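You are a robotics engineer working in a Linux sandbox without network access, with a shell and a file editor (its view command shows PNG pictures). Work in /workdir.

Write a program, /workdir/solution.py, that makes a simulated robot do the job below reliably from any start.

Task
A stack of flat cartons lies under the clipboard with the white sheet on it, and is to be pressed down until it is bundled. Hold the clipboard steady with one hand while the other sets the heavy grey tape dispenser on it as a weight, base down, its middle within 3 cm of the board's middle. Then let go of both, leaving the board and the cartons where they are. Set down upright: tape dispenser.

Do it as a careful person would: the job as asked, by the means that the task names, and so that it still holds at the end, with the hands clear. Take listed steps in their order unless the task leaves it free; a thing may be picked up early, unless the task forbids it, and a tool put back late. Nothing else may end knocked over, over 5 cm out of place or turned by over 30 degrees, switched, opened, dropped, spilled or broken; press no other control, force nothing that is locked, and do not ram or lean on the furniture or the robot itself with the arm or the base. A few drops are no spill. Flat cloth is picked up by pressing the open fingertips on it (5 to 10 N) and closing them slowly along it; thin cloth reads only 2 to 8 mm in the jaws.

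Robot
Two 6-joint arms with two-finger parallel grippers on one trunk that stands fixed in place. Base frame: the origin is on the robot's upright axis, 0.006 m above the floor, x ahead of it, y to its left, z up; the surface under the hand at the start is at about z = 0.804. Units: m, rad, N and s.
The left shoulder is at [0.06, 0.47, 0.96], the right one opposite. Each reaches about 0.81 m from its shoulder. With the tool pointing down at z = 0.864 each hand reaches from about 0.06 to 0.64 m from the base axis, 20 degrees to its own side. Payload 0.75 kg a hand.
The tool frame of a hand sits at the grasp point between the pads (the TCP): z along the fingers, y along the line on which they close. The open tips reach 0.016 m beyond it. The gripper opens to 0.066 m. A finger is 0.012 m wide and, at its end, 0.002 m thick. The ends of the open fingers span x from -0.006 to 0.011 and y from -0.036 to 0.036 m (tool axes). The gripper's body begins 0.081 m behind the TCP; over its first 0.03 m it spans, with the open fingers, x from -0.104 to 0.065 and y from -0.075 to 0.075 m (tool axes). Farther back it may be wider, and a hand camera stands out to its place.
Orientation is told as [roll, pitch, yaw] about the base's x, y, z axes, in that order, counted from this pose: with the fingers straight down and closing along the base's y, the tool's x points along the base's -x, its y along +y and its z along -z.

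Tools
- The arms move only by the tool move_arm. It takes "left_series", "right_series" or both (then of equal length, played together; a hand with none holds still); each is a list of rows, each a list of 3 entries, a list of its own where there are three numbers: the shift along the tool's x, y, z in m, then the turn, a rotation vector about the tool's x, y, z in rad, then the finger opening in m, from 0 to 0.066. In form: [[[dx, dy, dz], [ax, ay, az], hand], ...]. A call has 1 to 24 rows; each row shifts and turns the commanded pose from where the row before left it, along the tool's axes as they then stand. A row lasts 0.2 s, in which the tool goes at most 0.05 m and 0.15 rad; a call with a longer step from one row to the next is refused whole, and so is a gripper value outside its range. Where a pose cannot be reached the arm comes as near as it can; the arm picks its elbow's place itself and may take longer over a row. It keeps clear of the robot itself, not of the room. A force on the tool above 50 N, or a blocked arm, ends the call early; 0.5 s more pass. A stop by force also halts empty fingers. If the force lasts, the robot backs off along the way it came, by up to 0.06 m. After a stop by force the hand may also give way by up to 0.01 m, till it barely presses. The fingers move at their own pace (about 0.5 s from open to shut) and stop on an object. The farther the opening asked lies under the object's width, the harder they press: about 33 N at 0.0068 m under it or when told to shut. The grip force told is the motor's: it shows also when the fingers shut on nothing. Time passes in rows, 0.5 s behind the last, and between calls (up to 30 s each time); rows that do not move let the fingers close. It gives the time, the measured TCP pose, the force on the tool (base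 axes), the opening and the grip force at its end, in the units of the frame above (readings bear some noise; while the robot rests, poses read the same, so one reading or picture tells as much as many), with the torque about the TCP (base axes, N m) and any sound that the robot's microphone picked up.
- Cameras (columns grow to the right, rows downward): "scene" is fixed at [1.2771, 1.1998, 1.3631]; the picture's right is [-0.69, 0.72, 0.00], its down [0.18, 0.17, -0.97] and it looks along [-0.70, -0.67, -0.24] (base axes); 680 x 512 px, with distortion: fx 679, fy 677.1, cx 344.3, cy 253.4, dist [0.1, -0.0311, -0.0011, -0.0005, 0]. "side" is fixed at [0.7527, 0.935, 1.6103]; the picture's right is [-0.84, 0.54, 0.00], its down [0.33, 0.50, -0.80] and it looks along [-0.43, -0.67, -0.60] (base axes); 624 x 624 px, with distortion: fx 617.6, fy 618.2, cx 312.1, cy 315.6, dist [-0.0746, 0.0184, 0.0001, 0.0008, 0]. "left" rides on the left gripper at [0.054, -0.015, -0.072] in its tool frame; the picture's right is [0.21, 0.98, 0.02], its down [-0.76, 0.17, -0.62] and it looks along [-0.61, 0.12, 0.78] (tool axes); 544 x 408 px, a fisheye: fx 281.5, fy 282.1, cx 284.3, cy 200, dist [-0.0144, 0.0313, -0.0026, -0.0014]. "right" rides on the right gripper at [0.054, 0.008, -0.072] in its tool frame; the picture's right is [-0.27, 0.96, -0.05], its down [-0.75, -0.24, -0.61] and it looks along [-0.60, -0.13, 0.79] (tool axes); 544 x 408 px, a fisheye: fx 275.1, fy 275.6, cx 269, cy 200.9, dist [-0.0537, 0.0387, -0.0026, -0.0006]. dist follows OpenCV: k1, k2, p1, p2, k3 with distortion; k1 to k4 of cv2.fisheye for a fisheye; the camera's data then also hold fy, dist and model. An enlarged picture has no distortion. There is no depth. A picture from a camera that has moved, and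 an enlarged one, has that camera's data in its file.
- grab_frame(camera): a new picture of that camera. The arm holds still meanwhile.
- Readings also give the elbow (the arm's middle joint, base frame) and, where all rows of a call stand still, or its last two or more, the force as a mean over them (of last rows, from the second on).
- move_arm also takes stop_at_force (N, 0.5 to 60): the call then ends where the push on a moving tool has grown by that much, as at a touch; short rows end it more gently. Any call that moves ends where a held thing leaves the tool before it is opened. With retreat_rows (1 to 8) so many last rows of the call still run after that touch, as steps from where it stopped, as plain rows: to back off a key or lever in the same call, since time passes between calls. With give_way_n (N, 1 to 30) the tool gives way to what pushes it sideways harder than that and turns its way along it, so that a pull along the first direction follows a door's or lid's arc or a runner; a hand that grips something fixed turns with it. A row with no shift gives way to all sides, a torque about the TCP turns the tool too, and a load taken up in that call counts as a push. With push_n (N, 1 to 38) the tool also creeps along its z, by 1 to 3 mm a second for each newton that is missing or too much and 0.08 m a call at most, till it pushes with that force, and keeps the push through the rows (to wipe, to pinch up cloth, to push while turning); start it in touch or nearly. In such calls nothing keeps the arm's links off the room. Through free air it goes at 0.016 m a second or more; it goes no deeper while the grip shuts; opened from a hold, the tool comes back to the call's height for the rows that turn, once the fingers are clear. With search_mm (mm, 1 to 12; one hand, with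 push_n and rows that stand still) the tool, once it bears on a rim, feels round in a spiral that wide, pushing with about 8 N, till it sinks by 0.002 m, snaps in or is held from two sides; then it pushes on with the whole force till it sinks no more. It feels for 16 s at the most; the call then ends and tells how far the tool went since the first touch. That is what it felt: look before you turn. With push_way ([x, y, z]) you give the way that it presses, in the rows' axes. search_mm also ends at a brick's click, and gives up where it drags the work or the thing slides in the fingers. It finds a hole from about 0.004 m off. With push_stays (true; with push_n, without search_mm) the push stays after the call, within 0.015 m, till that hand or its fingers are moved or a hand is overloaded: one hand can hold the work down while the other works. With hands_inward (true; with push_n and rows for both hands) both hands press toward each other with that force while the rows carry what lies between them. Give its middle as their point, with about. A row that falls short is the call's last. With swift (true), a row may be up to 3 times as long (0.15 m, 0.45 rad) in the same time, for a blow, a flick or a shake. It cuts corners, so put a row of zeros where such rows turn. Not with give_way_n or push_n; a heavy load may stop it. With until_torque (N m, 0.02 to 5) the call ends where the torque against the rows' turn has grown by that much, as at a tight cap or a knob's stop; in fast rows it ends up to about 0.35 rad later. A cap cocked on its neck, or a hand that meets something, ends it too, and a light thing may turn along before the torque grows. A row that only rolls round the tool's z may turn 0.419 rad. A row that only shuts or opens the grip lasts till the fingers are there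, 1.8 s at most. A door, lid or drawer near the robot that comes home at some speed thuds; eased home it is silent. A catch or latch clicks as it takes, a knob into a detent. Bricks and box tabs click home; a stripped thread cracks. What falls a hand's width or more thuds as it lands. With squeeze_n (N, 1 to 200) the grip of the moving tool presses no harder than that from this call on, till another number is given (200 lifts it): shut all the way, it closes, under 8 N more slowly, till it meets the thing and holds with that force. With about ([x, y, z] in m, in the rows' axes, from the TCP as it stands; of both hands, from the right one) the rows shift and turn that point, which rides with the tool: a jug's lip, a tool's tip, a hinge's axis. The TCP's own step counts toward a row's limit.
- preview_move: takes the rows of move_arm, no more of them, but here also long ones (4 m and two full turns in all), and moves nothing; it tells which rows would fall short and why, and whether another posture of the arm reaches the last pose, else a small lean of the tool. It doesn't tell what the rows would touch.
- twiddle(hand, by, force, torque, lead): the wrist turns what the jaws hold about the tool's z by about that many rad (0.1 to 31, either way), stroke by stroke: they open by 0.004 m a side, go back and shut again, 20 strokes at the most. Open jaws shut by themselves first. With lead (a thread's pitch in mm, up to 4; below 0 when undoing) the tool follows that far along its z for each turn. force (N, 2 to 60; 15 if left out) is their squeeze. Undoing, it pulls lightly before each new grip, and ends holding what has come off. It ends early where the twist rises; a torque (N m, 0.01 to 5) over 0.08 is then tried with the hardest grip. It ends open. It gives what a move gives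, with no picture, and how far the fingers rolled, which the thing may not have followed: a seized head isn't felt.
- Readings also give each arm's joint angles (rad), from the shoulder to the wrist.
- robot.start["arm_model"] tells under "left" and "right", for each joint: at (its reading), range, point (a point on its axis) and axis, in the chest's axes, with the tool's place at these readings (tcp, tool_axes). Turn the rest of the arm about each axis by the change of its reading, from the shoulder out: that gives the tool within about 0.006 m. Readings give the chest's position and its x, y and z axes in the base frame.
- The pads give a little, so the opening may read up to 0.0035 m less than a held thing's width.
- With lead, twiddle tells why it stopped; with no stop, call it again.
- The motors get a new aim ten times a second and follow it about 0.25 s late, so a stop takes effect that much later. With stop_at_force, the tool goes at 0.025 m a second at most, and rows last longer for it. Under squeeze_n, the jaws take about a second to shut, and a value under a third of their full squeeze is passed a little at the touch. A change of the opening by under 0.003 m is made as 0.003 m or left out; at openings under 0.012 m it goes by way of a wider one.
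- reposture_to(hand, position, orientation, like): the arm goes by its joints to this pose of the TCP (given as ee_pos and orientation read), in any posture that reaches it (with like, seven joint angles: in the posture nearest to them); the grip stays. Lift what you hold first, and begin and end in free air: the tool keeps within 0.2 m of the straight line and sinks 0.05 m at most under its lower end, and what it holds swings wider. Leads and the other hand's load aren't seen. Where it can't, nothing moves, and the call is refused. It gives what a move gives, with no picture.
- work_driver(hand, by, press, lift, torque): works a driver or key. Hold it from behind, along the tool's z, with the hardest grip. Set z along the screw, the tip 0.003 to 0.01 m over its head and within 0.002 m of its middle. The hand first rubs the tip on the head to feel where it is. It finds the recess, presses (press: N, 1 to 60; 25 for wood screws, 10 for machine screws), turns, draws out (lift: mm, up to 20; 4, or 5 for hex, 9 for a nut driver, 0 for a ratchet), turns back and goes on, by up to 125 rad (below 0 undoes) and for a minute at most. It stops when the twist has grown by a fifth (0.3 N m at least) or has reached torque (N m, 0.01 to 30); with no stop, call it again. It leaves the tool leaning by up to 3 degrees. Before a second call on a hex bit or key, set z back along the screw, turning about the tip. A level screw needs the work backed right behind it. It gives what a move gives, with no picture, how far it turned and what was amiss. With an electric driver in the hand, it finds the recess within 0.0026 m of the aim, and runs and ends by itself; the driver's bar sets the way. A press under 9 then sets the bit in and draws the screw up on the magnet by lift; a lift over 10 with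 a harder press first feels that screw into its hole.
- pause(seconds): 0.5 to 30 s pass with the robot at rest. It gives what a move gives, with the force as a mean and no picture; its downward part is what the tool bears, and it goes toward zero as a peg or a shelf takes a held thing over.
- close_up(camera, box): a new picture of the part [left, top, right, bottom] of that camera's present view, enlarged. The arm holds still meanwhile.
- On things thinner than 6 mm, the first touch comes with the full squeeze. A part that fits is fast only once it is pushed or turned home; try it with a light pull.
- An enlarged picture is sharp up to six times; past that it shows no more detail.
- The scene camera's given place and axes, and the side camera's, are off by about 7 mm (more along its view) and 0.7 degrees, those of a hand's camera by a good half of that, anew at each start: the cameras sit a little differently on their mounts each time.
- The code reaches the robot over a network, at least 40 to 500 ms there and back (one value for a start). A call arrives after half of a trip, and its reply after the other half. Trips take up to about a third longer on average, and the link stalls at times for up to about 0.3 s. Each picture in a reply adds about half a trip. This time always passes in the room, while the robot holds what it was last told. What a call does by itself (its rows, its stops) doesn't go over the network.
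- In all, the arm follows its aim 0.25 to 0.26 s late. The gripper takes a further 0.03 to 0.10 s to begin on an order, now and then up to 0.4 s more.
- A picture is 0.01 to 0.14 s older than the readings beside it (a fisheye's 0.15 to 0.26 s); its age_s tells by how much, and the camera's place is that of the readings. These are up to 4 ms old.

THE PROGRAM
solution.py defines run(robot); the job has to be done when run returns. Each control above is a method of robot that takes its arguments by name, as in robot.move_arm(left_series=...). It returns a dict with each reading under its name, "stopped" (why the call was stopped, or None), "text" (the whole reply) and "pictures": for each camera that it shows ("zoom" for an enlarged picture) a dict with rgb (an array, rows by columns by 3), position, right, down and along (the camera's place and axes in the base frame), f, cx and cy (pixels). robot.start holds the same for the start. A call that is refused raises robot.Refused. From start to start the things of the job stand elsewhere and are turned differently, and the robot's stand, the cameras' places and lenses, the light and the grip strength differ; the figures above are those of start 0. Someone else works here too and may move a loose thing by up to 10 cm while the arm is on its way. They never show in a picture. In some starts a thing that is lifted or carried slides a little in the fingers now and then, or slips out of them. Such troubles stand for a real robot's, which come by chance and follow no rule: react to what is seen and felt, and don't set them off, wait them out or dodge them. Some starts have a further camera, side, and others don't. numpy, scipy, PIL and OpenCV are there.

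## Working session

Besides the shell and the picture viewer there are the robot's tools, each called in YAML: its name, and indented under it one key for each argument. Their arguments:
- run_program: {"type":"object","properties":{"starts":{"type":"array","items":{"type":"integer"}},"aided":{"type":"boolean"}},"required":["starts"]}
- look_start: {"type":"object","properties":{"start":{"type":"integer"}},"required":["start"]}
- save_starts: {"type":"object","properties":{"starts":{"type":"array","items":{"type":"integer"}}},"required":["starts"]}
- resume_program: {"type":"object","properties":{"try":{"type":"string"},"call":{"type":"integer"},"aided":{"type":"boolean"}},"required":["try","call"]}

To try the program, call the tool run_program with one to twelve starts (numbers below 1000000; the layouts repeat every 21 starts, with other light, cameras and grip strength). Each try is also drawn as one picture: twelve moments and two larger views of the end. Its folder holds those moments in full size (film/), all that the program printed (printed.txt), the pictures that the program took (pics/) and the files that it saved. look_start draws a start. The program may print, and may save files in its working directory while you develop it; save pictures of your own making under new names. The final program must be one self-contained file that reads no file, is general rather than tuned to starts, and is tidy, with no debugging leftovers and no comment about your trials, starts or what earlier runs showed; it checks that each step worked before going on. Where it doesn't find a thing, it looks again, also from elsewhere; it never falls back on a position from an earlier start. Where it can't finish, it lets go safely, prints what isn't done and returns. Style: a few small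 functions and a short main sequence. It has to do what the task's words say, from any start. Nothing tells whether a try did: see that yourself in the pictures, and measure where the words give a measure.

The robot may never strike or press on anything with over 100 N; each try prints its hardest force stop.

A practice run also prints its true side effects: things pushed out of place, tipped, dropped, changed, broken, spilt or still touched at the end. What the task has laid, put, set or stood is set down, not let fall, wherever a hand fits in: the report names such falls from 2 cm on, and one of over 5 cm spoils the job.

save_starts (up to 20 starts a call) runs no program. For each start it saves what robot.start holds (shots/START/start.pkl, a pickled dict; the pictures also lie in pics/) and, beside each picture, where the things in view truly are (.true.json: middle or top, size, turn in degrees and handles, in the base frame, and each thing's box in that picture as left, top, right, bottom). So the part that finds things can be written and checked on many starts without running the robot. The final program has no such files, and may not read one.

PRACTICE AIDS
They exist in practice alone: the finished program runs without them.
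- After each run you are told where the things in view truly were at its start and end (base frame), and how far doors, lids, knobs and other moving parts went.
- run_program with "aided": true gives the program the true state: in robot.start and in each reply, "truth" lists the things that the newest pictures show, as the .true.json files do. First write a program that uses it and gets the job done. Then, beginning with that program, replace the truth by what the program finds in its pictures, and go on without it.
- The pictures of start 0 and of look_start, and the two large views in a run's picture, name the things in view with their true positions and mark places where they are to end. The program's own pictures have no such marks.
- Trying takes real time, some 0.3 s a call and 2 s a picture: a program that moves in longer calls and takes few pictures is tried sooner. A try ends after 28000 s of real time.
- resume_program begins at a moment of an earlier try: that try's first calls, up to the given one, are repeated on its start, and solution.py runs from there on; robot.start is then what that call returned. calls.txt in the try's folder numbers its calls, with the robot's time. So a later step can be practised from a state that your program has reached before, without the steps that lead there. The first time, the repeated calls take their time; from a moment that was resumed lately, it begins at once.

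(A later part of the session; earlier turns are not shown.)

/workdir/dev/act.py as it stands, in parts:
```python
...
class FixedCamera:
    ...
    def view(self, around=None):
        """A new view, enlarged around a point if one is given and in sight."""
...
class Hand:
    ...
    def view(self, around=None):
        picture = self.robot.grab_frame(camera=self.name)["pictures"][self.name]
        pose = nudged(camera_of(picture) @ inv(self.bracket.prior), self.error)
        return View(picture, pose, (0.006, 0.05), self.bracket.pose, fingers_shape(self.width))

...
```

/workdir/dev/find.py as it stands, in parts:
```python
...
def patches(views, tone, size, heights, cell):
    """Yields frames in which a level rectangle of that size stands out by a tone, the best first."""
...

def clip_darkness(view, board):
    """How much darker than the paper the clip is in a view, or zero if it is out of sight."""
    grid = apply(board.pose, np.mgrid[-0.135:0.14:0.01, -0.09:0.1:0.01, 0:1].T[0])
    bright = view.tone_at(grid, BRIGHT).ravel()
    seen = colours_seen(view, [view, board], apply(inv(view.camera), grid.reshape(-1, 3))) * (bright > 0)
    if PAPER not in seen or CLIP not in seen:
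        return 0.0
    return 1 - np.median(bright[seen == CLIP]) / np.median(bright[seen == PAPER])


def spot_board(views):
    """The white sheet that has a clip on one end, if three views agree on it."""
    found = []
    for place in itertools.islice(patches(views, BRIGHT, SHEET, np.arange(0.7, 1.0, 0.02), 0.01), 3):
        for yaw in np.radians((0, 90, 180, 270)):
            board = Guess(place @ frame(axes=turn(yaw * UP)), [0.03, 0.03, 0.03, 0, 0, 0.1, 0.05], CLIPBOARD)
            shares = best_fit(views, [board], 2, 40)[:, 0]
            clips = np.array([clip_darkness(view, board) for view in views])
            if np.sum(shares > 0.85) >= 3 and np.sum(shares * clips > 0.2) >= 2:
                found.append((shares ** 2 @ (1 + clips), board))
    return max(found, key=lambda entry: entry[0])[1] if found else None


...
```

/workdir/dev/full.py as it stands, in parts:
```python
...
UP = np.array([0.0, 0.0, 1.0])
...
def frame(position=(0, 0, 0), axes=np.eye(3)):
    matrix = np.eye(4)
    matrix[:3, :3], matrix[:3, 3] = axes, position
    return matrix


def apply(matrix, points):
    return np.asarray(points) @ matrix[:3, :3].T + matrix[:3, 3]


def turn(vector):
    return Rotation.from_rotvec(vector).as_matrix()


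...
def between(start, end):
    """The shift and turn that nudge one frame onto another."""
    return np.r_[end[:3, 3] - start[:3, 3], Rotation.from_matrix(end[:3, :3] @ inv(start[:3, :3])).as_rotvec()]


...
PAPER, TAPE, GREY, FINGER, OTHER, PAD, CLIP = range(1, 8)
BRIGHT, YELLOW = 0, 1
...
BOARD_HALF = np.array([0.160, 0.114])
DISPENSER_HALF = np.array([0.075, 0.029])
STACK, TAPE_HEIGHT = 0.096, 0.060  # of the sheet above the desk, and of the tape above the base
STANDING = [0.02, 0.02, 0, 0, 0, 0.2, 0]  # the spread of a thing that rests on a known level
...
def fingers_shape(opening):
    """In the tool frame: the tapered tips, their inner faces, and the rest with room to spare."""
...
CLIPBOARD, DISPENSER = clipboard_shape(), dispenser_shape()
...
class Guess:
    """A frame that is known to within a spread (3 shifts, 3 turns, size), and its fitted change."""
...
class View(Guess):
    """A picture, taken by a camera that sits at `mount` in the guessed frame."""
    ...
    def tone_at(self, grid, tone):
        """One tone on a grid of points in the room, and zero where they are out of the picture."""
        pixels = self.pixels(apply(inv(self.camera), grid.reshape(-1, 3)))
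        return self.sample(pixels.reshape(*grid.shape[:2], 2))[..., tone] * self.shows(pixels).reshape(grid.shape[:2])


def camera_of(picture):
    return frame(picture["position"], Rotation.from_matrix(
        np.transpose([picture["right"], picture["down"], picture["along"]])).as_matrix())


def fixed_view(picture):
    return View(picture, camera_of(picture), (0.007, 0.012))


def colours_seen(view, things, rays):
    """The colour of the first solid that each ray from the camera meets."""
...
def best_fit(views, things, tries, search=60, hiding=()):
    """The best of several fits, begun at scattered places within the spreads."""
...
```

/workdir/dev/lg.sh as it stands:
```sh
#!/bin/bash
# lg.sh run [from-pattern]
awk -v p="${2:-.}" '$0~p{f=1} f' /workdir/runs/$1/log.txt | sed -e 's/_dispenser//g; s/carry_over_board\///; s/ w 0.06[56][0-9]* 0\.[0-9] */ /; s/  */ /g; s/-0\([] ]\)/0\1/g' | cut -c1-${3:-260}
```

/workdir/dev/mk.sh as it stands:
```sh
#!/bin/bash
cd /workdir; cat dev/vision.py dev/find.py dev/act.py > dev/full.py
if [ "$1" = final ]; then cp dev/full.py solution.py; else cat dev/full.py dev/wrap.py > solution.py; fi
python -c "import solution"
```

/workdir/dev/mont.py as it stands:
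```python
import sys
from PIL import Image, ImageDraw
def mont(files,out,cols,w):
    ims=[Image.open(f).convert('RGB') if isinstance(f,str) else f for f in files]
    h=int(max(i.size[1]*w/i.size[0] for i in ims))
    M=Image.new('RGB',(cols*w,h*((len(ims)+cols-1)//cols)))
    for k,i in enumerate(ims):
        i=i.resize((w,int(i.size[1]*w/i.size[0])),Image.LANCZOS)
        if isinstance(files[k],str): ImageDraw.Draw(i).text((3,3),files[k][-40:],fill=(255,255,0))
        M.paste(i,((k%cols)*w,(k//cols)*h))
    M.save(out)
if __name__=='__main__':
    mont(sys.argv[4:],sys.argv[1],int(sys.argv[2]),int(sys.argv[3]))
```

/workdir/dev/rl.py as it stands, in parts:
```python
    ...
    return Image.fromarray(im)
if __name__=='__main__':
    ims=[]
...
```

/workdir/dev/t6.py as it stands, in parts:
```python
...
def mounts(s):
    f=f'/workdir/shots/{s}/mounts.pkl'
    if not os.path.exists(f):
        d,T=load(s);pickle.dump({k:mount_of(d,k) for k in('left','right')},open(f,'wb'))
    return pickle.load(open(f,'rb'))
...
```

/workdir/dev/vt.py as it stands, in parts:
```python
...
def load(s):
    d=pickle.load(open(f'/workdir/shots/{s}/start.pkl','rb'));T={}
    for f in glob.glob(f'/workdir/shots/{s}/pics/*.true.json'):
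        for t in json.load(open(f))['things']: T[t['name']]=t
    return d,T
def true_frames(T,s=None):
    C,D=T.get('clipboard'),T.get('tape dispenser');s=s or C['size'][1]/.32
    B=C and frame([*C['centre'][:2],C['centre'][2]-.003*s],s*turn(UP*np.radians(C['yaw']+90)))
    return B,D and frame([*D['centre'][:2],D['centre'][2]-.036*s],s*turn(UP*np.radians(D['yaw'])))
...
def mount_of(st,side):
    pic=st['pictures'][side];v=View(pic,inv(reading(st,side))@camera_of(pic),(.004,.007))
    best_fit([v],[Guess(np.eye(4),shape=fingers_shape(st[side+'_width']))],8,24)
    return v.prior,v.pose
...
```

run_program:
  starts: [20,16,2,3,7,0]
  aided: true

```text
start 20: the program ran to its end; ended at 204 s after 86 calls; force stops 0; side effects: none; picture: runs/010_start20/film.png
truly, at the start (base frame, m): tape dispenser middle [0.577, 0.188, 0.833], turned -87.0 degrees; clipboard middle [0.557, -0.168, 0.899], turned -179.0 degrees; stereo power button middle [0.492, 0.864, 0.889], slid to -0.0 (shut 0.0, open 0.002); stereo source button middle [0.525, 0.865, 0.889], slid to -0.0 (shut 0.0, open 0.002); puzzle box middle [0.557, -0.168, 0.832], turned -179.0 degrees; stereo tuning knob middle [0.507, 0.924, 0.9], turned to 0.0 degrees (shut 0.0, open 270.0); stereo disc lid middle [0.63, 0.881, 0.89], turned to -0.0 degrees (shut 0.0, open 100.0); coiled handset cord middle [0.501, 0.434, 0.809]; music disc middle [0.63, 0.89, 0.88], turned -149.0 degrees; computer mouse middle [0.552, -0.45, 0.814], turned -83.0 degrees; left mouse button middle [0.574, -0.431, 0.817], slid to -0.0 (shut 0.0, open 0.001); mouse wheel middle [0.58, -0.446, 0.819], turned to 0.0 degrees (shut 0.0, open 360.0); stereo middle [0.632, 0.897, 0.962], turned 1.0 degrees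; right mouse button middle [0.578, -0.461, 0.817], slid to -0.0 (shut 0.0, open 0.001); stereo back button middle [0.736, 0.841, 0.889], slid to -0.0 (shut 0.0, open 0.002)
truly, at the end (base frame, m): tape dispenser middle [0.556, -0.176, 0.931], turned -54.0 degrees; clipboard middle [0.561, -0.171, 0.899], turned -180.0 degrees; computer mouse middle [0.552, -0.45, 0.814], turned -83.0 degrees; left mouse button middle [0.574, -0.431, 0.817], slid to -0.0 (shut 0.0, open 0.001); mouse wheel middle [0.58, -0.446, 0.819], turned to 0.0 degrees (shut 0.0, open 360.0); right mouse button middle [0.578, -0.461, 0.817], slid to -0.0 (shut 0.0, open 0.001); puzzle box middle [0.558, -0.168, 0.832], turned -179.0 degrees; binder clip middle [0.519, -0.578, 0.809], turned 7.0 degrees; black dish middle [0.541, -0.583, 0.817], turned -179.0 degrees; first binder clip lever middle [0.563, -0.582, 0.82], turned to -0.0 degrees (shut 0.0, open 38.0); blue screen cloth middle [0.394, 0.286, 0.799], its own corners [[0.475, 0.371, 0.799], [0.314, 0.366, 0.798], [0.319, 0.206, 0.798], [0.478, 0.211, 0.798]], 100% lying open; keyboard tick key middle [0.226, -0.535, 0.725], slid to -0.0 (shut 0.0, open 0.004); keyboard one key middle [0.226, -0.555, 0.725], slid to -0.0 (shut 0.0, open 0.004); keyboard tab key middle [0.206, -0.539, 0.724], slid to -0.0 (shut 0.0, open 0.004); keyboard two key middle [0.225, -0.575, 0.725], slid to -0.0 (shut 0.0, open 0.004); keyboard q key middle [0.205, -0.564, 0.724], slid to -0.0 (shut 0.0, open 0.004)
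truly, parts that move: stereo power button slides from 0 (shut) to 2 (open) mm: -0 at the start, -0 to -0 on the way, -0 at the end; stereo source button slides from 0 (shut) to 2 (open) mm: -0 at the start, -0 to -0 on the way, -0 at the end; stereo tuning knob turns from 0 (shut) to 270 (open) degrees: 0 at the start, 0 to 0 on the way, 0 at the end; stereo disc lid turns from 0 (shut) to 100 (open) degrees: -0 at the start, -0 to -0 on the way, -0 at the end; left mouse button slides from 0 (shut) to 1 (open) mm: -0 at the start, -0 to -0 on the way, -0 at the end; mouse wheel turns from 0 (shut) to 360 (open) degrees: 0 at the start, 0 to 0 on the way, 0 at the end; right mouse button slides from 0 (shut) to 1 (open) mm: -0 at the start, -0 to -0 on the way, -0 at the end; stereo back button slides from 0 (shut) to 2 (open) mm: -0 at the start, -0 to -0 on the way, -0 at the end

start 16: the program ran to its end; ended at 201 s after 83 calls; force stops 0; side effects: none; picture: runs/010_start16/film.png
truly, at the start (base frame, m): tape dispenser middle [0.662, 0.179, 0.825], turned -91.0 degrees; clipboard middle [0.546, -0.051, 0.891], turned 175.0 degrees; puzzle box middle [0.546, -0.051, 0.824], turned 175.0 degrees; computer mouse middle [0.455, -0.316, 0.806], turned -111.0 degrees; left mouse button middle [0.483, -0.31, 0.81], slid to -0.0 (shut 0.0, open 0.001); mouse wheel middle [0.481, -0.326, 0.811], turned to 0.0 degrees (shut 0.0, open 360.0); right mouse button middle [0.473, -0.338, 0.81], slid to -0.0 (shut 0.0, open 0.001); coiled handset cord middle [0.556, 0.55, 0.802]; blue screen cloth middle [0.435, 0.415, 0.791], its own corners [[0.524, 0.491, 0.792], [0.364, 0.503, 0.791], [0.351, 0.344, 0.791], [0.509, 0.332, 0.791]],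 100% lying open; keyboard esc key middle [0.204, -0.381, 0.72], slid to -0.0 (shut 0.0, open 0.004); keyboard tick key middle [0.178, -0.378, 0.718], slid to -0.0 (shut 0.0, open 0.004)
truly, at the end (base frame, m): tape dispenser middle [0.552, -0.05, 0.923], turned -47.0 degrees; clipboard middle [0.549, -0.054, 0.891], turned 175.0 degrees; computer mouse middle [0.455, -0.316, 0.806], turned -111.0 degrees; left mouse button middle [0.483, -0.31, 0.81], slid to -0.0 (shut 0.0, open 0.001); mouse wheel middle [0.481, -0.326, 0.811], turned to 0.0 degrees (shut 0.0, open 360.0); right mouse button middle [0.473, -0.338, 0.81], slid to -0.0 (shut 0.0, open 0.001); puzzle box middle [0.548, -0.053, 0.824], turned 175.0 degrees; black dish middle [0.484, -0.46, 0.81], turned 175.0 degrees; first binder clip lever middle [0.506, -0.461, 0.812], turned to -0.0 degrees (shut 0.0, open 38.0); keyboard esc key middle [0.204, -0.381, 0.72], slid to -0.0 (shut 0.0, open 0.004); keyboard tick key middle [0.178, -0.378, 0.718], slid to -0.0 (shut 0.0, open 0.004); keyboard f one key middle [0.199, -0.42, 0.72], slid to -0.0 (shut 0.0, open 0.004); keyboard one key middle [0.176, -0.397, 0.718], slid to -0.0 (shut 0.0, open 0.004); top desk drawer middle [0.531, 0.12, 0.65], slid to 0.0 (shut 0.0, open 0.397); keyboard tab key middle [0.158, -0.38, 0.717], slid to -0.0 (shut 0.0, open 0.004); keyboard f two key middle [0.197, -0.44, 0.72], slid to -0.0 (shut 0.0, open 0.004)
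truly, parts that move: left mouse button slides from 0 (shut) to 1 (open) mm: -0 at the start, -0 to -0 on the way, -0 at the end; mouse wheel turns from 0 (shut) to 360 (open) degrees: 0 at the start, 0 to 0 on the way, 0 at the end; right mouse button slides from 0 (shut) to 1 (open) mm: -0 at the start, -0 to -0 on the way, -0 at the end; keyboard esc key slides from 0 (shut) to 4 (open) mm: -0 at the start, -0 to -0 on the way, -0 at the end; keyboard tick key slides from 0 (shut) to 4 (open) mm: -0 at the start, -0 to -0 on the way, -0 at the end; second binder clip lever turns from 0 (shut) to 38 (open) degrees: -0 at the start, -0 to -0 on the way, -0 at the end; first binder clip lever turns from 0 (shut) to 38 (open) degrees: -0 at the start, -0 to -0 on the way, -0 at the end; keyboard f one key slides from 0 (shut) to 4 (open) mm: -0 at the start, -0 to -0 on the way, -0 at the end

start 2: the program ran to its end; ended at 147 s after 68 calls; force stops 0; side effects: none; picture: runs/010_start2/film.png
truly, at the start (base frame, m): tape dispenser middle [0.467, 0.111, 0.728], turned -98.0 degrees; clipboard middle [0.49, -0.049, 0.786], turned 179.0 degrees; puzzle box middle [0.49, -0.049, 0.727], turned 179.0 degrees; left mouse button middle [0.509, -0.282, 0.714], slid to -0.0 (shut 0.0, open 0.001); computer mouse middle [0.486, -0.291, 0.711], turned -99.0 degrees; mouse wheel middle [0.51, -0.295, 0.716], turned to 0.0 degrees (shut 0.0, open 360.0); right mouse button middle [0.505, -0.308, 0.714], slid to -0.0 (shut 0.0, open 0.001); second binder clip lever middle [0.439, -0.412, 0.717], turned to -0.0 degrees (shut 0.0, open 38.0); binder clip middle [0.439, -0.407, 0.707], turned 5.0 degrees; first binder clip lever middle [0.477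, -0.412, 0.717], turned to -0.0 degrees (shut 0.0, open 38.0); black dish middle [0.458, -0.412, 0.715], turned 179.0 degrees; note card box middle [0.715, -0.167, 0.757], turned -66.0 degrees; binder clip middle [0.478, -0.417, 0.707], turned -173.0 degrees; blue screen cloth middle [0.366, 0.355, 0.698], its own corners [[0.441, 0.427, 0.698], [0.299, 0.429, 0.698], [0.297, 0.289, 0.698], [0.437, 0.286, 0.697]], 100% lying open; red jar lid middle [0.703, 0.096, 0.786], turned 33.0 degrees; keyboard esc key middle [0.207, -0.358, 0.635], slid to -0.0 (shut 0.0, open 0.003)
truly, at the end (base frame, m): tape dispenser middle [0.493, -0.049, 0.815], turned -50.0 degrees; clipboard middle [0.493, -0.051, 0.786], turned 178.0 degrees; puzzle box middle [0.491, -0.05, 0.727], turned 178.0 degrees; computer mouse middle [0.486, -0.291, 0.711], turned -99.0 degrees; left mouse button middle [0.509, -0.282, 0.714], slid to -0.0 (shut 0.0, open 0.001); mouse wheel middle [0.51, -0.295, 0.716], turned to 0.0 degrees (shut 0.0, open 360.0); right mouse button middle [0.505, -0.308, 0.714], slid to -0.0 (shut 0.0, open 0.001); second binder clip lever middle [0.439, -0.412, 0.717], turned to -0.0 degrees (shut 0.0, open 38.0); binder clip middle [0.439, -0.407, 0.707], turned 5.0 degrees; black dish middle [0.458, -0.412, 0.715], turned 179.0 degrees; first binder clip lever middle [0.477, -0.412, 0.717], turned to -0.0 degrees (shut 0.0, open 38.0); binder clip middle [0.478, -0.417, 0.707], turned -173.0 degrees; red jar lid middle [0.703, 0.096, 0.786], turned 33.0 degrees; white jar middle [0.703, 0.096, 0.744], turned 33.0 degrees; keyboard esc key middle [0.207, -0.358, 0.635], slid to -0.0 (shut 0.0, open 0.003); keyboard tick key middle [0.184, -0.357, 0.633], slid to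 -0.0 (shut 0.0, open 0.003)
truly, parts that move: left mouse button slides from 0 (shut) to 1 (open) mm: -0 at the start, -0 to -0 on the way, -0 at the end; mouse wheel turns from 0 (shut) to 360 (open) degrees: 0 at the start, 0 to 0 on the way, 0 at the end; right mouse button slides from 0 (shut) to 1 (open) mm: -0 at the start, -0 to -0 on the way, -0 at the end; second binder clip lever turns from 0 (shut) to 38 (open) degrees: -0 at the start, -0 to -0 on the way, -0 at the end; first binder clip lever turns from 0 (shut) to 38 (open) degrees: -0 at the start, -0 to -0 on the way, -0 at the end; keyboard esc key slides from 0 (shut) to 3 (open) mm: -0 at the start, -0 to -0 on the way, -0 at the end; keyboard tick key slides from 0 (shut) to 3 (open) mm: -0 at the start, -0 to -0 on the way, -0 at the end; keyboard f one key slides from 0 (shut) to 3 (open) mm: -0 at the start, -0 to -0 on the way, -0 at the end
Starting over: the dispenser is not where it was

start 3: the program ran to its end; ended at 128 s after 51 calls; force stops 0; side effects: none; picture: runs/010_start3/film.png
truly, at the start (base frame, m): tape dispenser middle [0.502, 0.246, 0.737], turned -83.0 degrees; clipboard middle [0.451, -0.073, 0.795], turned 178.0 degrees; puzzle box middle [0.451, -0.073, 0.736], turned 178.0 degrees; left mouse button middle [0.451, -0.307, 0.723], slid to -0.0 (shut 0.0, open 0.001); computer mouse middle [0.43, -0.322, 0.72], turned -86.0 degrees; mouse wheel middle [0.455, -0.321, 0.724], turned to 0.0 degrees (shut 0.0, open 360.0); right mouse button middle [0.453, -0.334, 0.723], slid to -0.0 (shut 0.0, open 0.001); blue screen cloth middle [0.332, 0.339, 0.707], its own corners [[0.409, 0.41, 0.707], [0.265, 0.414, 0.706], [0.261, 0.272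, 0.706], [0.402, 0.268, 0.706]], 100% lying open; second binder clip lever middle [0.394, -0.44, 0.725], turned to -0.0 degrees (shut 0.0, open 38.0); binder clip middle [0.393, -0.435, 0.716], turned 4.0 degrees; first binder clip lever middle [0.432, -0.44, 0.725], turned to -0.0 degrees (shut 0.0, open 38.0); black dish middle [0.412, -0.44, 0.723], turned 178.0 degrees
truly, at the end (base frame, m): tape dispenser middle [0.452, -0.071, 0.824], turned -55.0 degrees; clipboard middle [0.451, -0.073, 0.795], turned 178.0 degrees; puzzle box middle [0.451, -0.073, 0.736], turned 178.0 degrees; computer mouse middle [0.43, -0.322, 0.72], turned -86.0 degrees; left mouse button middle [0.451, -0.307, 0.723], slid to -0.0 (shut 0.0, open 0.001); mouse wheel middle [0.455, -0.321, 0.724], turned to 0.0 degrees (shut 0.0, open 360.0); right mouse button middle [0.453, -0.334, 0.723], slid to -0.0 (shut 0.0, open 0.001); second binder clip lever middle [0.394, -0.44, 0.725], turned to -0.0 degrees (shut 0.0, open 38.0); binder clip middle [0.393, -0.435, 0.716], turned 4.0 degrees; black dish middle [0.412, -0.44, 0.723], turned 178.0 degrees; first binder clip lever middle [0.432, -0.44, 0.725], turned to -0.0 degrees (shut 0.0, open 38.0); keyboard esc key middle [0.159, -0.381, 0.643], slid to -0.0 (shut 0.0, open 0.003); keyboard tick key middle [0.136, -0.379, 0.641], slid to -0.0 (shut 0.0, open 0.003); keyboard f one key middle [0.157, -0.416, 0.643], slid to -0.0 (shut 0.0, open 0.003); keyboard one key middle [0.135, -0.397, 0.641], slid to -0.0 (shut 0.0, open 0.003); keyboard f two key middle [0.155, -0.434, 0.643], slid to -0.0 (shut 0.0, open 0.003)
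truly, parts that move: left mouse button slides from 0 (shut) to 1 (open) mm: -0 at the start, -0 to -0 on the way, -0 at the end; mouse wheel turns from 0 (shut) to 360 (open) degrees: 0 at the start, 0 to 0 on the way, 0 at the end; right mouse button slides from 0 (shut) to 1 (open) mm: -0 at the start, -0 to -0 on the way, -0 at the end; second binder clip lever turns from 0 (shut) to 38 (open) degrees: -0 at the start, -0 to -0 on the way, -0 at the end; first binder clip lever turns from 0 (shut) to 38 (open) degrees: -0 at the start, -0 to -0 on the way, -0 at the end; keyboard esc key slides from 0 (shut) to 3 (open) mm: -0 at the start, -0 to -0 on the way, -0 at the end; keyboard tick key slides from 0 (shut) to 3 (open) mm: -0 at the start, -0 to -0 on the way, -0 at the end; keyboard f one key slides from 0 (shut) to 3 (open) mm: -0 at the start, -0 to -0 on the way, -0 at the end

start 7: the program ran to its end; ended at 122 s after 55 calls; force stops 0; side effects: none; picture: runs/010_start7/film.png
truly, at the start (base frame, m): tape dispenser middle [0.456, 0.188, 0.746], turned -94.0 degrees; clipboard middle [0.508, -0.08, 0.806], turned 176.0 degrees; blue screen cloth middle [0.398, 0.345, 0.714], its own corners [[0.478, 0.416, 0.715], [0.331, 0.425, 0.714], [0.323, 0.279, 0.714], [0.468, 0.271, 0.714]], 100% lying open; puzzle box middle [0.508, -0.08, 0.745], turned 176.0 degrees
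truly, at the end (base frame, m): tape dispenser middle [0.51, -0.08, 0.835], turned -51.0 degrees; clipboard middle [0.511, -0.084, 0.806], turned 176.0 degrees; puzzle box middle [0.508, -0.081, 0.745], turned 176.0 degrees; computer mouse middle [0.48, -0.336, 0.728], turned -88.0 degrees; left mouse button middle [0.502, -0.321, 0.731], slid to -0.0 (shut 0.0, open 0.001); mouse wheel middle [0.506, -0.335, 0.733], turned to 0.0 degrees (shut 0.0, open 360.0); right mouse button middle [0.503, -0.349, 0.731], slid to -0.0 (shut 0.0, open 0.001); black dish middle [0.459, -0.456, 0.732], turned 176.0 degrees; keyboard esc key middle [0.201, -0.389, 0.649], slid to -0.0 (shut 0.0, open 0.003); keyboard tick key middle [0.177, -0.386, 0.647], slid to -0.0 (shut 0.0, open 0.003); keyboard f one key middle [0.197, -0.425, 0.649], slid to -0.0 (shut 0.0, open 0.003); keyboard one key middle [0.175, -0.404, 0.647], slid to -0.0 (shut 0.0, open 0.003); keyboard tab key middle [0.158, -0.389, 0.646], slid to -0.0 (shut 0.0, open 0.003); keyboard f two key middle [0.195, -0.443, 0.649], slid to -0.0 (shut 0.0, open 0.003); keyboard two key middle [0.173, -0.422, 0.647], slid to -0.0 (shut 0.0, open 0.003); top desk drawer middle [0.492, 0.076, 0.584], slid to 0.0 (shut 0.0, open 0.364)
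truly, parts that move: left mouse button slides from 0 (shut) to 1 (open) mm: -0 at the start, -0 to -0 on the way, -0 at the end; mouse wheel turns from 0 (shut) to 360 (open) degrees: 0 at the start, 0 to 0 on the way, 0 at the end; right mouse button slides from 0 (shut) to 1 (open) mm: -0 at the start, -0 to -0 on the way, -0 at the end; second binder clip lever turns from 0 (shut) to 38 (open) degrees: -0 at the start, -0 to -0 on the way, -0 at the end; first binder clip lever turns from 0 (shut) to 38 (open) degrees: -0 at the start, -0 to -0 on the way, -0 at the end; keyboard esc key slides from 0 (shut) to 3 (open) mm: -0 at the start, -0 to -0 on the way, -0 at the end; keyboard tick key slides from 0 (shut) to 3 (open) mm: -0 at the start, -0 to -0 on the way, -0 at the end; keyboard f one key slides from 0 (shut) to 3 (open) mm: -0 at the start, -0 to -0 on the way, -0 at the end

start 0: the program ran to its end; ended at 34 s after 11 calls; force stops 0; side effects: none; picture: runs/010_start0/film.png
truly, at the start (base frame, m): tape dispenser middle [0.545, 0.167, 0.843], turned -105.0 degrees; clipboard middle [0.526, -0.071, 0.911], turned 178.0 degrees; puzzle box middle [0.526, -0.071, 0.842], turned 178.0 degrees; coiled handset cord middle [0.507, 0.551, 0.819]; stereo power button middle [0.526, 0.992, 0.901], slid to -0.0 (shut 0.0, open 0.002); blue screen cloth middle [0.389, 0.405, 0.808], its own corners [[0.477, 0.487, 0.808], [0.311, 0.493, 0.807], [0.306, 0.328, 0.807], [0.47, 0.323, 0.807]], 100% lying open; computer mouse middle [0.541, -0.357, 0.823], turned -110.0 degrees
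truly, at the end (base frame, m): tape dispenser middle [0.545, 0.167, 0.843], turned -105.0 degrees; clipboard middle [0.526, -0.071, 0.911], turned 178.0 degrees; computer mouse middle [0.541, -0.357, 0.823], turned -110.0 degrees; left mouse button middle [0.57, -0.351, 0.827], slid to -0.0 (shut 0.0, open 0.001); right mouse button middle [0.559, -0.38, 0.827], slid to -0.0 (shut 0.0, open 0.001); mouse wheel middle [0.568, -0.367, 0.828], turned to 0.0 degrees (shut 0.0, open 360.0); puzzle box middle [0.526, -0.071, 0.842], turned 178.0 degrees; keyboard esc key middle [0.189, -0.428, 0.734], slid to -0.0 (shut 0.0, open 0.004); keyboard tick key middle [0.162, -0.426, 0.732], slid to -0.0 (shut 0.0, open 0.004); first binder clip lever middle [0.519, -0.55, 0.829], turned to -0.0 degrees (shut 0.0, open 38.0); second binder clip lever middle [0.48, -0.571, 0.829], turned to -0.0 degrees (shut 0.0, open 38.0); black dish middle [0.499, -0.561, 0.827], turned -154.0 degrees; binder clip middle [0.477, -0.566, 0.818], turned 32.0 degrees; keyboard f one key middle [0.186, -0.469, 0.734], slid to -0.0 (shut 0.0, open 0.004); keyboard one key middle [0.161, -0.447, 0.732], slid to -0.0 (shut 0.0, open 0.004); keyboard tab key middle [0.142, -0.43, 0.73], slid to -0.0 (shut 0.0, open 0.004)
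truly, parts that move: stereo power button slides from 0 (shut) to 2 (open) mm: -0 at the start, -0 to -0 on the way, -0 at the end; left mouse button slides from 0 (shut) to 1 (open) mm: -0 at the start, -0 to -0 on the way, -0 at the end; right mouse button slides from 0 (shut) to 1 (open) mm: -0 at the start, -0 to -0 on the way, -0 at the end; first binder clip lever turns from 0 (shut) to 38 (open) degrees: -0 at the start, -0 to -0 on the way, -0 at the end; keyboard esc key slides from 0 (shut) to 4 (open) mm: -0 at the start, -0 to -0 on the way, -0 at the end; keyboard tick key slides from 0 (shut) to 4 (open) mm: -0 at the start, -0 to -0 on the way, -0 at the end; keyboard f one key slides from 0 (shut) to 4 (open) mm: -0 at the start, -0 to -0 on the way, -0 at the end; keyboard one key slides from 0 (shut) to 4 (open) mm: -0 at the start, -0 to -0 on the way, -0 at the end
Not done: the clipboard is not where it was
```

```bash
cd /workdir; dev/lg.sh 010_start0 . 330; dev/lg.sh 010_start16 'draw_nearer' 230 | head -14;  dev/lg.sh 010_start7 'grasp/grip' 250; python dev/rl.py 4 440 010_start0:survey 010_start0:hold_board
```

```text
 T[545 167 843] y-105.0 t0 C[526 -71 911] y178.0 t0 s 1.078125
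 FIT 4 survey [0.00 1.00 1.00 1.00] views [0.0 0.0 0.0][0.0 0.0 0.0] [2.3 -1.7 1.2][-0.2 0.0 -1.8] [-1.7 -0.8 1.9][-0.5 0.1 -0.7] [-1.5 3.1 -3.5][-0.4 0.1 0.0] things [530.6 -73.7 907.6]y-92.1 t0.0 s1.084 
6 28s r hold_board by [119 -148 -26] at [392.9 -252.2 1062.5] miss[0.0 0.0 5.8][-0.4 -1.8 -1.5] lag [0 0 6] F [0 2 9] 
 FIT 9 hold_board [1.00 1.00 1.00] views [-2.4 -5.6 0.9][1.6 1.3 0.9] [6.7 8.8 1.6][-0.2 -0.0 -0.2] [-2.9 -0.8 -7.7][-0.4 0.1 -0.1] things [526.2 -76.1 907.6]y-92.3 t0.0 s1.084 
10 34s r hold_board by [-23 -18 -115] at [367.3 -273.2 947.0] miss[0.3 2.5 -1.2][0.2 -0.1 -0.1] lag [0 3 5] F [1 2 7] 
 FIT 11 hold_board [0.55] views [-0.1 -1.7 -1.3][-0.2 -0.2 -0.2] things [526.2 -76.1 907.6]y-92.3 t0.0 s1.084 
20 62s l weigh_down/draw_nearer/grasp by [67 -109 -10] at [647.7 177.8 934.6] miss[-0.7 -0.7 -2.7][-0.0 2.0 -0.7] lag [0 3 -8] F [-7 3 2] 
 FIT 21 weigh_down/draw_nearer/grasp [0.75] views [-0.0 0.2 2.4][-0.4 -2.2 0.0] things [651.2 192.9 790.4]y-91.8 t0.0 s1.038 
22 65s l weigh_down/draw_nearer/grasp by [1 -1 -30] at [648.2 177.6 893.7] miss[-0.5 0.8 -13.6][0.0 0.9 0.1] lag [-1 4 -22] F [27 -8 0] 
23 66s l weigh_down/draw_nearer/grasp by [1 -1 14] at [646.4 177.0 894.1] miss[-2.3 0.2 -13.2][0.3 1.3 -0.0] lag [-3 4 -35] F [-2 1 -6] 
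24 68s l weigh_down/draw_nearer/grasp by [2 0 13] at [648.7 176.3 902.3] miss[-0.0 -0.5 -5.0][0.2 0.6 0.0] lag [-3 4 -40] F [5 -1 -6] 
 FIT 25 weigh_down/draw_nearer/grasp [0.85] views [-0.0 -0.1 1.4][1.7 0.8 0.1] things [651.2 194.4 790.4]y-93.0 t0.0 s1.038 
26 71s l weigh_down/draw_nearer/grasp by [0 2 -6] at [651.0 175.9 911.9] miss[2.3 -2.5 14.5][-0.7 -1.3 0.4] lag [-1 1 -25] F [25 -10 -2] 
27 72s l weigh_down/draw_nearer/grasp by [-2 2 -15] at [648.7 178.2 908.9] miss[0.0 -0.2 11.5][-0.3 -0.9 -0.4] lag [-1 1 -14] F [0 0 1] 
28 74s l weigh_down/draw_nearer/grasp by [0 0 -20] at [649.0 179.2 899.1] miss[0.3 0.8 9.7][-0.4 -1.0 0.3] lag [0 2 -4] F [9 -2 6] 
29 77s l weigh_down/draw_nearer/grasp by [0 -1 -37] at [647.4 179.9 858.8] miss[-1.3 1.5 -3.6][0.5 0.6 -0.1] lag [-2 4 -8] F [-20 7 3] 
30 78s l weigh_down/draw_nearer/grasp/grip by [0 0 0] at [649.6 181.7 858.7] lag [1 5 -8] F [-17 8 3] w 0.0198 33.1 T[658 178 825] y-74.0 t0
31 82s l weigh_down/draw_nearer by [-36 18 0] at [617.6 197.7 858.0] lag [5 4 -9] F [27 -7 2] w 0.0194 33.5 T[626 192 825] y-62.0 t0
32 84s l _down/let_go_of/set_down by [0 0 -9] at [617.7 197.7 857.7] lag [5 4 0] F [16 -3 8] w 0.0194 32.7 
33 85s l _down/let_go_of/set_down by [0 0 -9] at [617.7 197.7 857.6] lag [5 4 9] F [-2 2 11] w 0.0194 32.9 
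28 68s l igh_down/move_to_middle/grasp/grip by [0 0 0] at [460.2 195.1 740.6] lag [1 -2 3] F [-6 6 7] w 0.0554 21.8 T[454 188 746] y-94.0 t0
30 76s l weigh_down/move_to_middle/carry by [0 0 126] at [450.7 199.4 837.9] miss[-9.5 4.3 -28.7][1.6 3.0 -0.5] lag [-9 2 -26] F [-3 0 -16] w 0.0554 22.3 T[446 193 830] y-94.0 t4
31 78s l weigh_down/move_to_middle/carry by [9 -4 29] at [460.1 195.8 866.2] miss[-0.1 0.7 -0.4][0.3 0.2 -0.2] lag [-9 3 -26] F [-2 0 -16] w 0.0554 22.0 T[455 190 852] y-94.0 t1
 FIT 33 h_down/move_to_middle/pose_in_hand [0.56 0.78 0.76 1.00] views [-1.3 1.1 2.2][0.1 0.0 0.1] [-0.9 1.6 1.0][-0.2 -0.1 -0.0] things [456.9 190.1 824.2]y-93.6 t1.3 s0.948 [510.3 -78.0 809.3]y-93.9 t0.0 s0.948 
35 90s l weigh_down/move_to_middle/carry by [44 -264 20] at [512.3 -68.0 898.9] miss[4.0 4.4 12.5][2.5 -2.3 0.6] lag [-1 3 -14] F [-27 34 -8] w 0.0554 21.9 T[512 -72 882] y-50.0 t4 C[508 -81 806] y176.0 t0
 FIT 37 h_down/move_to_middle/pose_in_hand [0.85 0.87 0.96 0.98] views [1.0 -0.1 -0.8][-0.1 -0.1 -0.1] [0.4 -1.6 -0.1][0.2 0.1 0.0] things [514.3 -68.6 853.2]y-49.7 t3.9 s0.948 [510.3 -78.0 809.3]y-93.9 t0.0 s0.948 
38 95s l weigh_down/move_to_middle/set_down by [-4 -4 -22] at [506.1 -73.5 869.0] lag [-3 2 -22] F [6 -7 -5] w 0.0554 22.3 T[505 -78 852] y-51.0 t1
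39 96s l weigh_down/move_to_middle/set_down by [2 1 -7] at [507.8 -71.0 854.8] lag [-3 3 -29] F [20 -23 -5] w 0.0554 21.3 T[507 -76 838] y-51.0 t1
40 97s l weigh_down/move_to_middle/set_down by [0 0 -7] at [508.2 -72.2 855.0] lag [-3 2 -22] F [15 -19 -4] w 0.0554 21.4 T[507 -77 838] y-51.0 t0
41 98s l weigh_down/move_to_middle/set_down by [0 0 -7] at [508.5 -72.6 851.7] lag [-3 1 -18] F [21 -27 0] w 0.0554 21.5 T[507 -77 835] y-51.0 t0 C[509 -81 805] y176.0 t0
42 100s l weigh_down/move_to_middle/set_down by [0 0 -7] at [509.5 -73.7 851.5] lag [-2 0 -11] F [19 -23 3] w 0.0554 21.5 T[508 -79 835] y-51.0 t0 C[509 -82 805] y176.0 t0
43 101s l weigh_down/move_to_middle/set_down by [0 0 -7] at [509.9 -74.5 851.2] lag [-1 0 -5] F [17 -20 7] w 0.0554 21.7 T[509 -79 835] y-51.0 t0 C[510 -83 805] y176.0 t0
44 102s l weigh_down/move_to_middle/set_down by [0 0 -7] at [511.0 -75.3 850.8] lag [0 -1 2] F [15 -18 8] w 0.0554 21.8 T[510 -80 834] y-51.0 t0 C[511 -84 805] y176.0 t0
45 103s l _down/move_to_middle/set_down/grip by [0 0 0] at [510.7 -74.8 851.0] lag [0 -1 2] F [-3 4 0] T[510 -80 835] y-51.0 t0 C[511 -84 806] y176.0 t0
46 104s l eigh_down/let_go_of/grip by [0 0 0] at [510.7 -74.8 851.0] lag [0 -1 2] F [-3 4 1] 
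47 107s l weigh_down/let_go_of by [-6 7 80] at [502.8 -65.4 898.5] miss[-7.9 9.4 -32.5][1.7 1.7 0.4] lag [-3 2 -30] F [-5 6 -9] 
48 109s l weigh_down/let_go_of by [2 -2 32] at [505.9 -68.4 928.1] miss[-4.8 6.4 -2.9][0.2 0.3 0.2] lag [-2 1 -33] F [-4 2 -8] 
49 112s l weigh_down/locate by [-72 85 41] at [437.2 16.0 981.5] miss[-37.0 48.5 12.2][-0.9 -0.8 0.0] lag [2 0 -21] F [-1 2 -8] 
50 113s l weigh_down/locate by [-3 1 -12] at [435.1 17.2 971.1] miss[-39.1 49.7 1.8][-0.2 0.2 0.0] lag [3 0 -19] F [20 -23 4] 
 FIT 51 weigh_down/locate [0.84 1.00] views [-2.7 3.7 0.0][0.2 0.1 0.9] things [509.1 -75.1 809.3]y-50.2 t0.0 s0.948 [510.3 -78.0 809.3]y-93.9 t0.0 s0.948 
52 115s r let_go_of_board/grip by [0 0 0] at [409.6 -207.2 806.4] lag [0 2 -3] F [4 1 -7] 
53 118s r let_go_of_board by [-49 -50 4] at [365.7 -253.3 819.1] miss[5.0 3.9 8.8][0.8 -1.3 0.3] lag [5 6 6] F [8 6 3] 
54 119s r let_go_of_board by [-5 -4 -9] at [360.1 -258.6 810.4] miss[-0.6 -1.4 0.1][-0.0 -0.3 0.0] lag [5 4 6] F [10 4 2] 
55 122s r let_go_of_board by [0 0 150] at [358.2 -260.8 955.4] miss[-1.9 -2.2 -5.0][-0.5 1.0 0.0] lag [3 2 1] F [8 6 -13] 
```

View /workdir/dev/a.png

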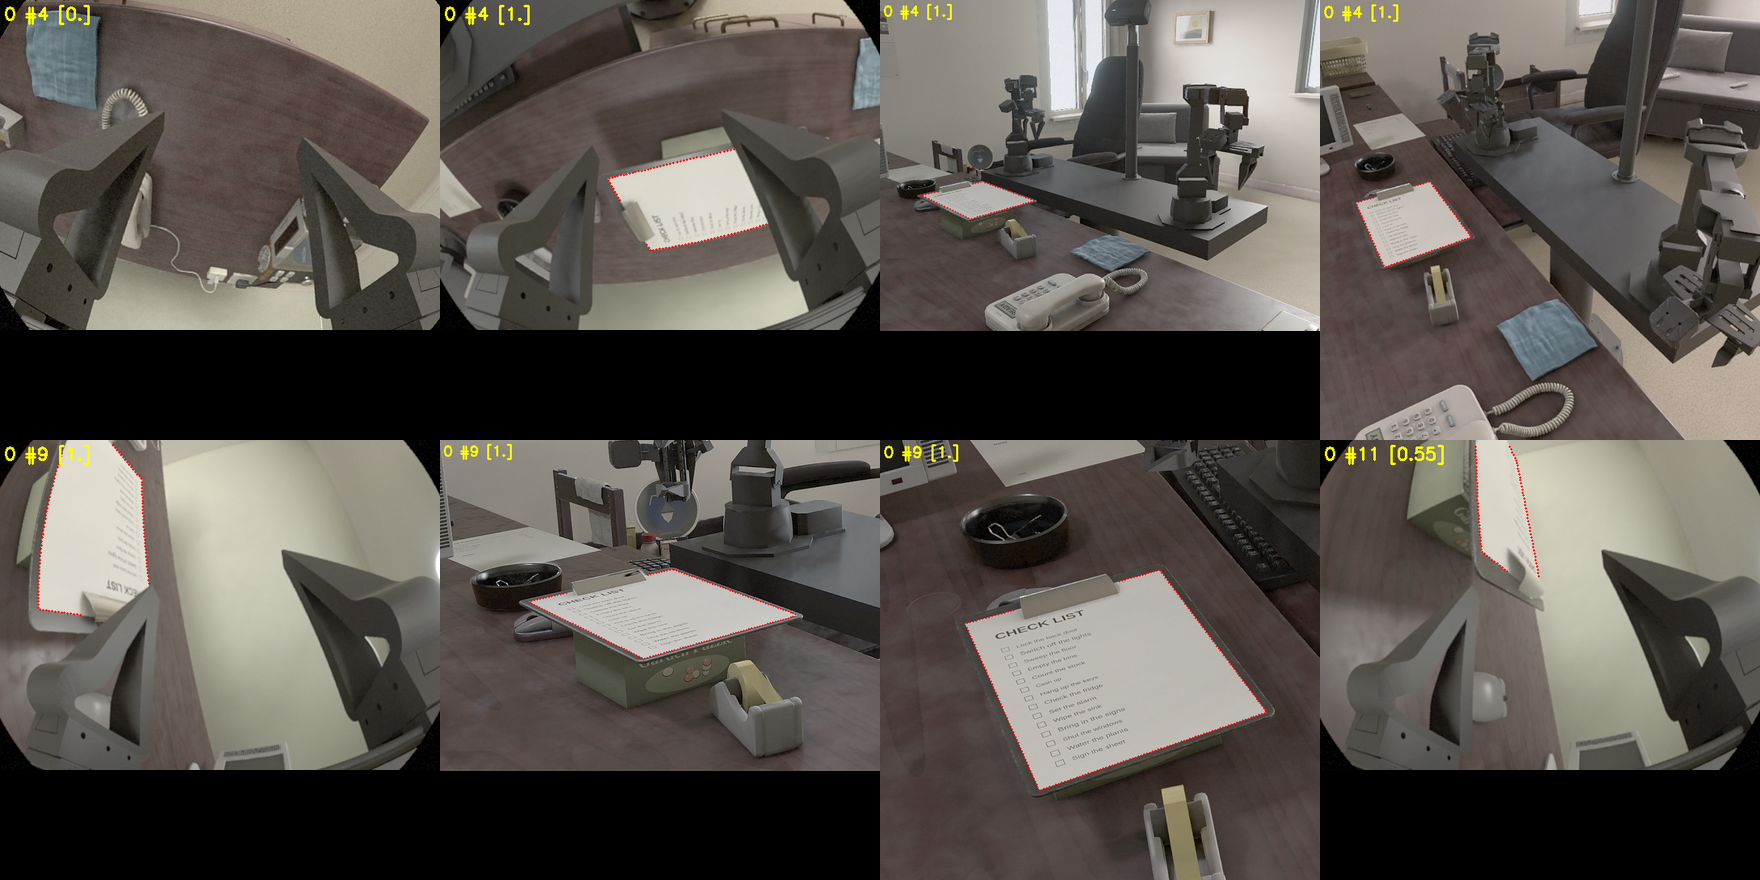

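```bash
cd /workdir; python - <<'E'
s=open('dev/find.py').read()
a=s.index("def clip_darkness");b=s.index("def spot_board")
s=s[:a]+'''def standing_out(view, things, half, colours, tone):
    """By what share of its brightness one part of the first thing exceeds another in a tone."""
    grid = apply(things[0].pose, np.mgrid[-0.85:0.86:0.05, -0.8:0.81:0.1, 0:1].T[0] * [*half, 0])
    grid = np.vstack([grid, grid + TAPE_HEIGHT * UP]) if TAPE in colours else grid
    bright, tones = (view.tone_at(grid, kind).ravel() for kind in (BRIGHT, tone))
    seen = colours_seen(view, [view, *things], apply(inv(view.camera), grid.reshape(-1, 3))) * (bright > 0)
    first, second = (seen == colour for colour in colours)
    if not first.any() or not second.any():
        return 0.0
    return (np.median(tones[first]) - np.median(tones[second])) / (np.median(bright[first]) + 10)


'''+s[b:]
s=s.replace("[clip_darkness(view, board) for view in views]","[standing_out(view, [board], BOARD_HALF, (PAPER, CLIP), BRIGHT) for view in views]")
open('dev/find.py','w').write(s)
E
dev/mk.sh
cat > dev/t7.py <<'E'
from rl import *
import vt
from multiprocessing import Pool
def views_of(s,side=True):
    d,T=vt.load(s);M=pickle.load(open(f'/workdir/shots/{s}/mounts.pkl','rb'));P=d['pictures']
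    return [View(P[k],camera_of(P[k])@inv(M[k][0]),(.006,.05),M[k][1],fingers_shape(.066)) for k in('left','right')]+[fixed_view(P[k]) for k in (('scene','side') if side else ('scene',)) if k in P],T
def one(a):
    s,side=a
    V,T=views_of(s,side);B,D=vt.true_frames(T)
    board=Guess(B,[.03,.03,.03,0,0,.1,.05],CLIPBOARD);q=best_fit(V,[board],2,40)[:,0]
    for v,k in zip(V,q):
        if k>.65: v.prior=v.pose
        v.change=np.zeros(7)
    F, heights = [], apply(board.pose, [(0, 0, TAPE_HEIGHT - STACK), (0, 0, TAPE_HEIGHT)])[:, 2]
    for place in itertools.islice(patches(V, YELLOW, (0.12, 0.02), heights, 0.005), 4):
        for yaw in (0, np.pi):
            prior = place @ frame(axes=board.size * turn(yaw * UP)) @ frame(-TAPE_HEIGHT * UP)
            d = Guess(prior, STANDING, DISPENSER)
            sh = best_fit(V, [d], 3, 16, [board])[:,0]
            F.append((sh,np.array([standing_out(v,[d,board],DISPENSER_HALF,(TAPE,GREY),YELLOW) for v in V]),d))
    F.sort(key=lambda f:-np.sum(f[0]**2*np.clip(f[1],0,.3)));n=0;m=0;o=f'{s} '
    for i,(sh,y,b) in enumerate(F):
        e=between(D,b.pose);ok=norm(e[:3])<.04 and abs(e[5])<.5
        if ok and not m: o+=f'| TRUE#{i} {sh} {y} ';m=1
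        elif norm(e[:3])>.07 and n<1: o+=f'| {"WRONG" if i==0 else ""} {sh} {y} {e[:3]}';n+=1
    return o
if __name__=='__main__':
    with Pool(2) as p:
        for o in p.imap(one,[(s,int(sys.argv[1])) for s in range(40)]): print(o)
E
cd dev; python t7.py 0
```

```text
0 | TRUE#0 [0.82 0.   0.44] [0.   0.   0.34] |  [0.   0.   0.46] [0.   0.   0.27] [0.15 0.21 0.1 ]
1 | TRUE#0 [0.94 0.   0.89] [0.33 0.   0.35] |  [0.29 0.   0.46] [0.01 0.   0.23] [0.05 0.12 0.1 ]
2 | TRUE#0 [0.95 0.89 0.92] [0.27 0.36 0.39] |  [0.22 0.   0.53] [0.17 0.   0.25] [-0.07  0.12  0.09]
3 | TRUE#0 [0.93 0.91 0.95] [0.26 0.28 0.28] |  [0.31 0.52 0.36] [ 0.01  0.12 -0.01] [-0.05 -0.08  0.09]
4 | TRUE#0 [0.91 0.71 0.85] [0.36 0.2  0.25] |  [0.   0.67 0.24] [ 0.    0.04 -0.  ] [-0.27 -0.26  0.01]
5 | TRUE#0 [0.9  0.9  0.96] [0.27 0.36 0.21] |  [0.28 0.53 0.05] [0.05 0.34 0.02] [-0.05 -0.06  0.09]
6 | TRUE#0 [0.87 0.76 0.89] [0.35 0.   0.3 ] |  [0.19 0.   0.39] [0.02 0.   0.15] [0.04 0.1  0.09]
7 | TRUE#0 [0.88 0.9  0.88] [0.27 0.27 0.27] |  [0.44 0.54 0.34] [0.   0.16 0.01] [-0.06 -0.05  0.1 ]
8 | TRUE#0 [0.92 0.85 0.91] [0.36 0.32 0.34] |  [0.47 0.   0.6 ] [0.37 0.   0.27] [-0.03  0.12  0.09]
9 | TRUE#0 [0.9  0.88 0.9 ] [0.28 0.25 0.27] |  [0.3  0.46 0.28] [-0.    0.23 -0.13] [ 0.   -0.1   0.09]
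10 | TRUE#0 [0.94 0.96 0.63] [0.35 0.27 0.29] |  [0.   0.37 0.48] [0.   0.16 0.  ] [ 0.36 -0.45  0.01]
11 | TRUE#0 [0.91 0.   0.92] [0.32 0.   0.24] |  [0.56 0.   0.33] [0.02 0.   0.27] [-0.07 -0.02  0.11]
12 | TRUE#0 [0.83 0.93 0.79] [0.3  0.28 0.28] |  [0.27 0.   0.33] [0.01 0.   0.13] [0.17 0.05 0.1 ]
13 | TRUE#0 [0.9  0.   0.89] [0.36 0.   0.32] |  [0.   0.   0.46] [0.   0.   0.13] [-0.2  -0.02  0.1 ]
14 | TRUE#0 [0.95 0.85 0.91] [0.46 0.35 0.38] |  [0.51 0.   0.42] [0.2  0.   0.03] [-0.07  0.19  0.1 ]
15 | TRUE#0 [0.92 0.98 0.87] [0.32 0.26 0.27] |  [0.24 0.35 0.34] [ 0.06  0.11 -0.03] [-0.08 -0.11  0.09]
16 | TRUE#0 [0.   0.   0.91] [0.   0.   0.24] |  [0.   0.45 0.18] [ 0.    0.08 -0.  ] [-0.02 -0.16  0.1 ]
17 | TRUE#0 [0.   0.   0.88] [0.   0.   0.34] |  [0.   0.   0.51] [0.   0.   0.28] [0.07 0.18 0.1 ]
18 | TRUE#0 [0.84 0.95 0.91] [0.29 0.37 0.32] |  [0.15 0.41 0.26] [0.   0.   0.29] [0.1  0.1  0.09]
19 | TRUE#0 [0.83 0.   0.91] [0.35 0.   0.34] |  [0.5  0.   0.35] [0.25 0.   0.05] [-0.07 -0.01  0.09]
20 | TRUE#0 [0.   0.94 0.91] [0.   0.33 0.3 ] |  [0.73 0.   0.13] [0.13 0.   0.15] [-0.27  0.23  0.  ]
21 | TRUE#0 [0.96 0.93 0.91] [0.28 0.26 0.25] |  [0.25 0.   0.19] [0.34 0.   0.21] [-0.15  0.16  0.  ]
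22 | TRUE#0 [0.96 0.86 0.9 ] [0.3  0.25 0.3 ] |  [0.18 0.39 0.19] [-0.    0.24  0.07] [-0.05 -0.09  0.09]
23 | TRUE#0 [0.92 0.95 0.87] [0.25 0.27 0.28] |  [0.14 0.12 0.44] [0.   0.   0.04] [0.09 0.1  0.09]
24 | TRUE#0 [0.92 0.92 0.88] [0.26 0.28 0.26] |  [0.48 0.68 0.39] [0.   0.23 0.03] [-0.06 -0.07  0.09]
25 | TRUE#0 [0.89 0.88 0.86] [0.27 0.18 0.22] |  [0.24 0.   0.52] [0.01 0.   0.18] [ 0.03 -0.18  0.09]
26 | TRUE#0 [0.93 0.91 0.86] [0.32 0.34 0.27] |  [0.26 0.53 0.46] [-0.01  0.33 -0.28] [-0.04 -0.04  0.09]
27 | TRUE#0 [0.91 0.78 0.93] [0.3  0.26 0.34] |  [0.26 0.   0.54] [0.03 0.   0.31] [ 0.09 -0.09  0.09]
28 | TRUE#0 [0.82 0.92 0.92] [0.27 0.23 0.24] |  [0.47 0.33 0.22] [ 0.06 -0.1   0.01] [-0.05 -0.02  0.1 ]
29 | TRUE#0 [0.86 0.86 0.91] [0.28 0.26 0.26] |  [0.31 0.   0.46] [-0.01  0.    0.19] [0.09 0.13 0.09]
30 | TRUE#0 [0.91 0.94 0.94] [0.36 0.39 0.39] |  [0.35 0.48 0.46] [-0.01  0.31 -0.34] [-0.02 -0.08  0.09]
31 | TRUE#0 [0.91 0.93 0.91] [0.37 0.28 0.29] |  [0.1  0.   0.33] [0.01 0.   0.27] [0.12 0.04 0.09]
32 | TRUE#0 [0.92 0.   0.96] [0.31 0.   0.26] |  [0.32 0.67 0.39] [0.27 0.   0.2 ] [-0.08 -0.05  0.11]
33 | TRUE#0 [0.91 0.94 0.91] [0.31 0.27 0.32] |  [0.24 0.44 0.39] [0.14 0.2  0.01] [ 0.03  0.17 -0.01]
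34 |  [0.13 0.   0.59] [-0.01  0.    0.1 ] [ 0.3  -0.29  0.1 ]| TRUE#6 [0. 0. 0.] [0.   0.   0.18] 
35 | TRUE#0 [0.98 0.88 0.98] [0.3  0.32 0.32] |  [0.   0.56 0.  ] [0.   0.04 0.  ] [ 0.45 -0.65 -0.  ]
36 | TRUE#0 [0.9  0.9  0.93] [0.34 0.25 0.23] |  [0.36 0.64 0.36] [0.08 0.06 0.17] [-0.07 -0.01  0.09]
37 | TRUE#0 [0.   0.   0.88] [0.   0.   0.26] |  [0.   0.45 0.36] [0.  0.1 0. ] [ 0.13 -0.12  0.01]
38 | TRUE#0 [0.   0.   0.88] [0.   0.   0.31] |  [0.   0.   0.33] [0.   0.   0.16] [-0.87 -0.44  0.1 ]
39 | TRUE#0 [0.83 0.96 0.99] [0.34 0.27 0.31] |  [0.25 0.   0.  ] [0.11 0.   0.  ] [ 0.47  0.09 -0.  ]
```

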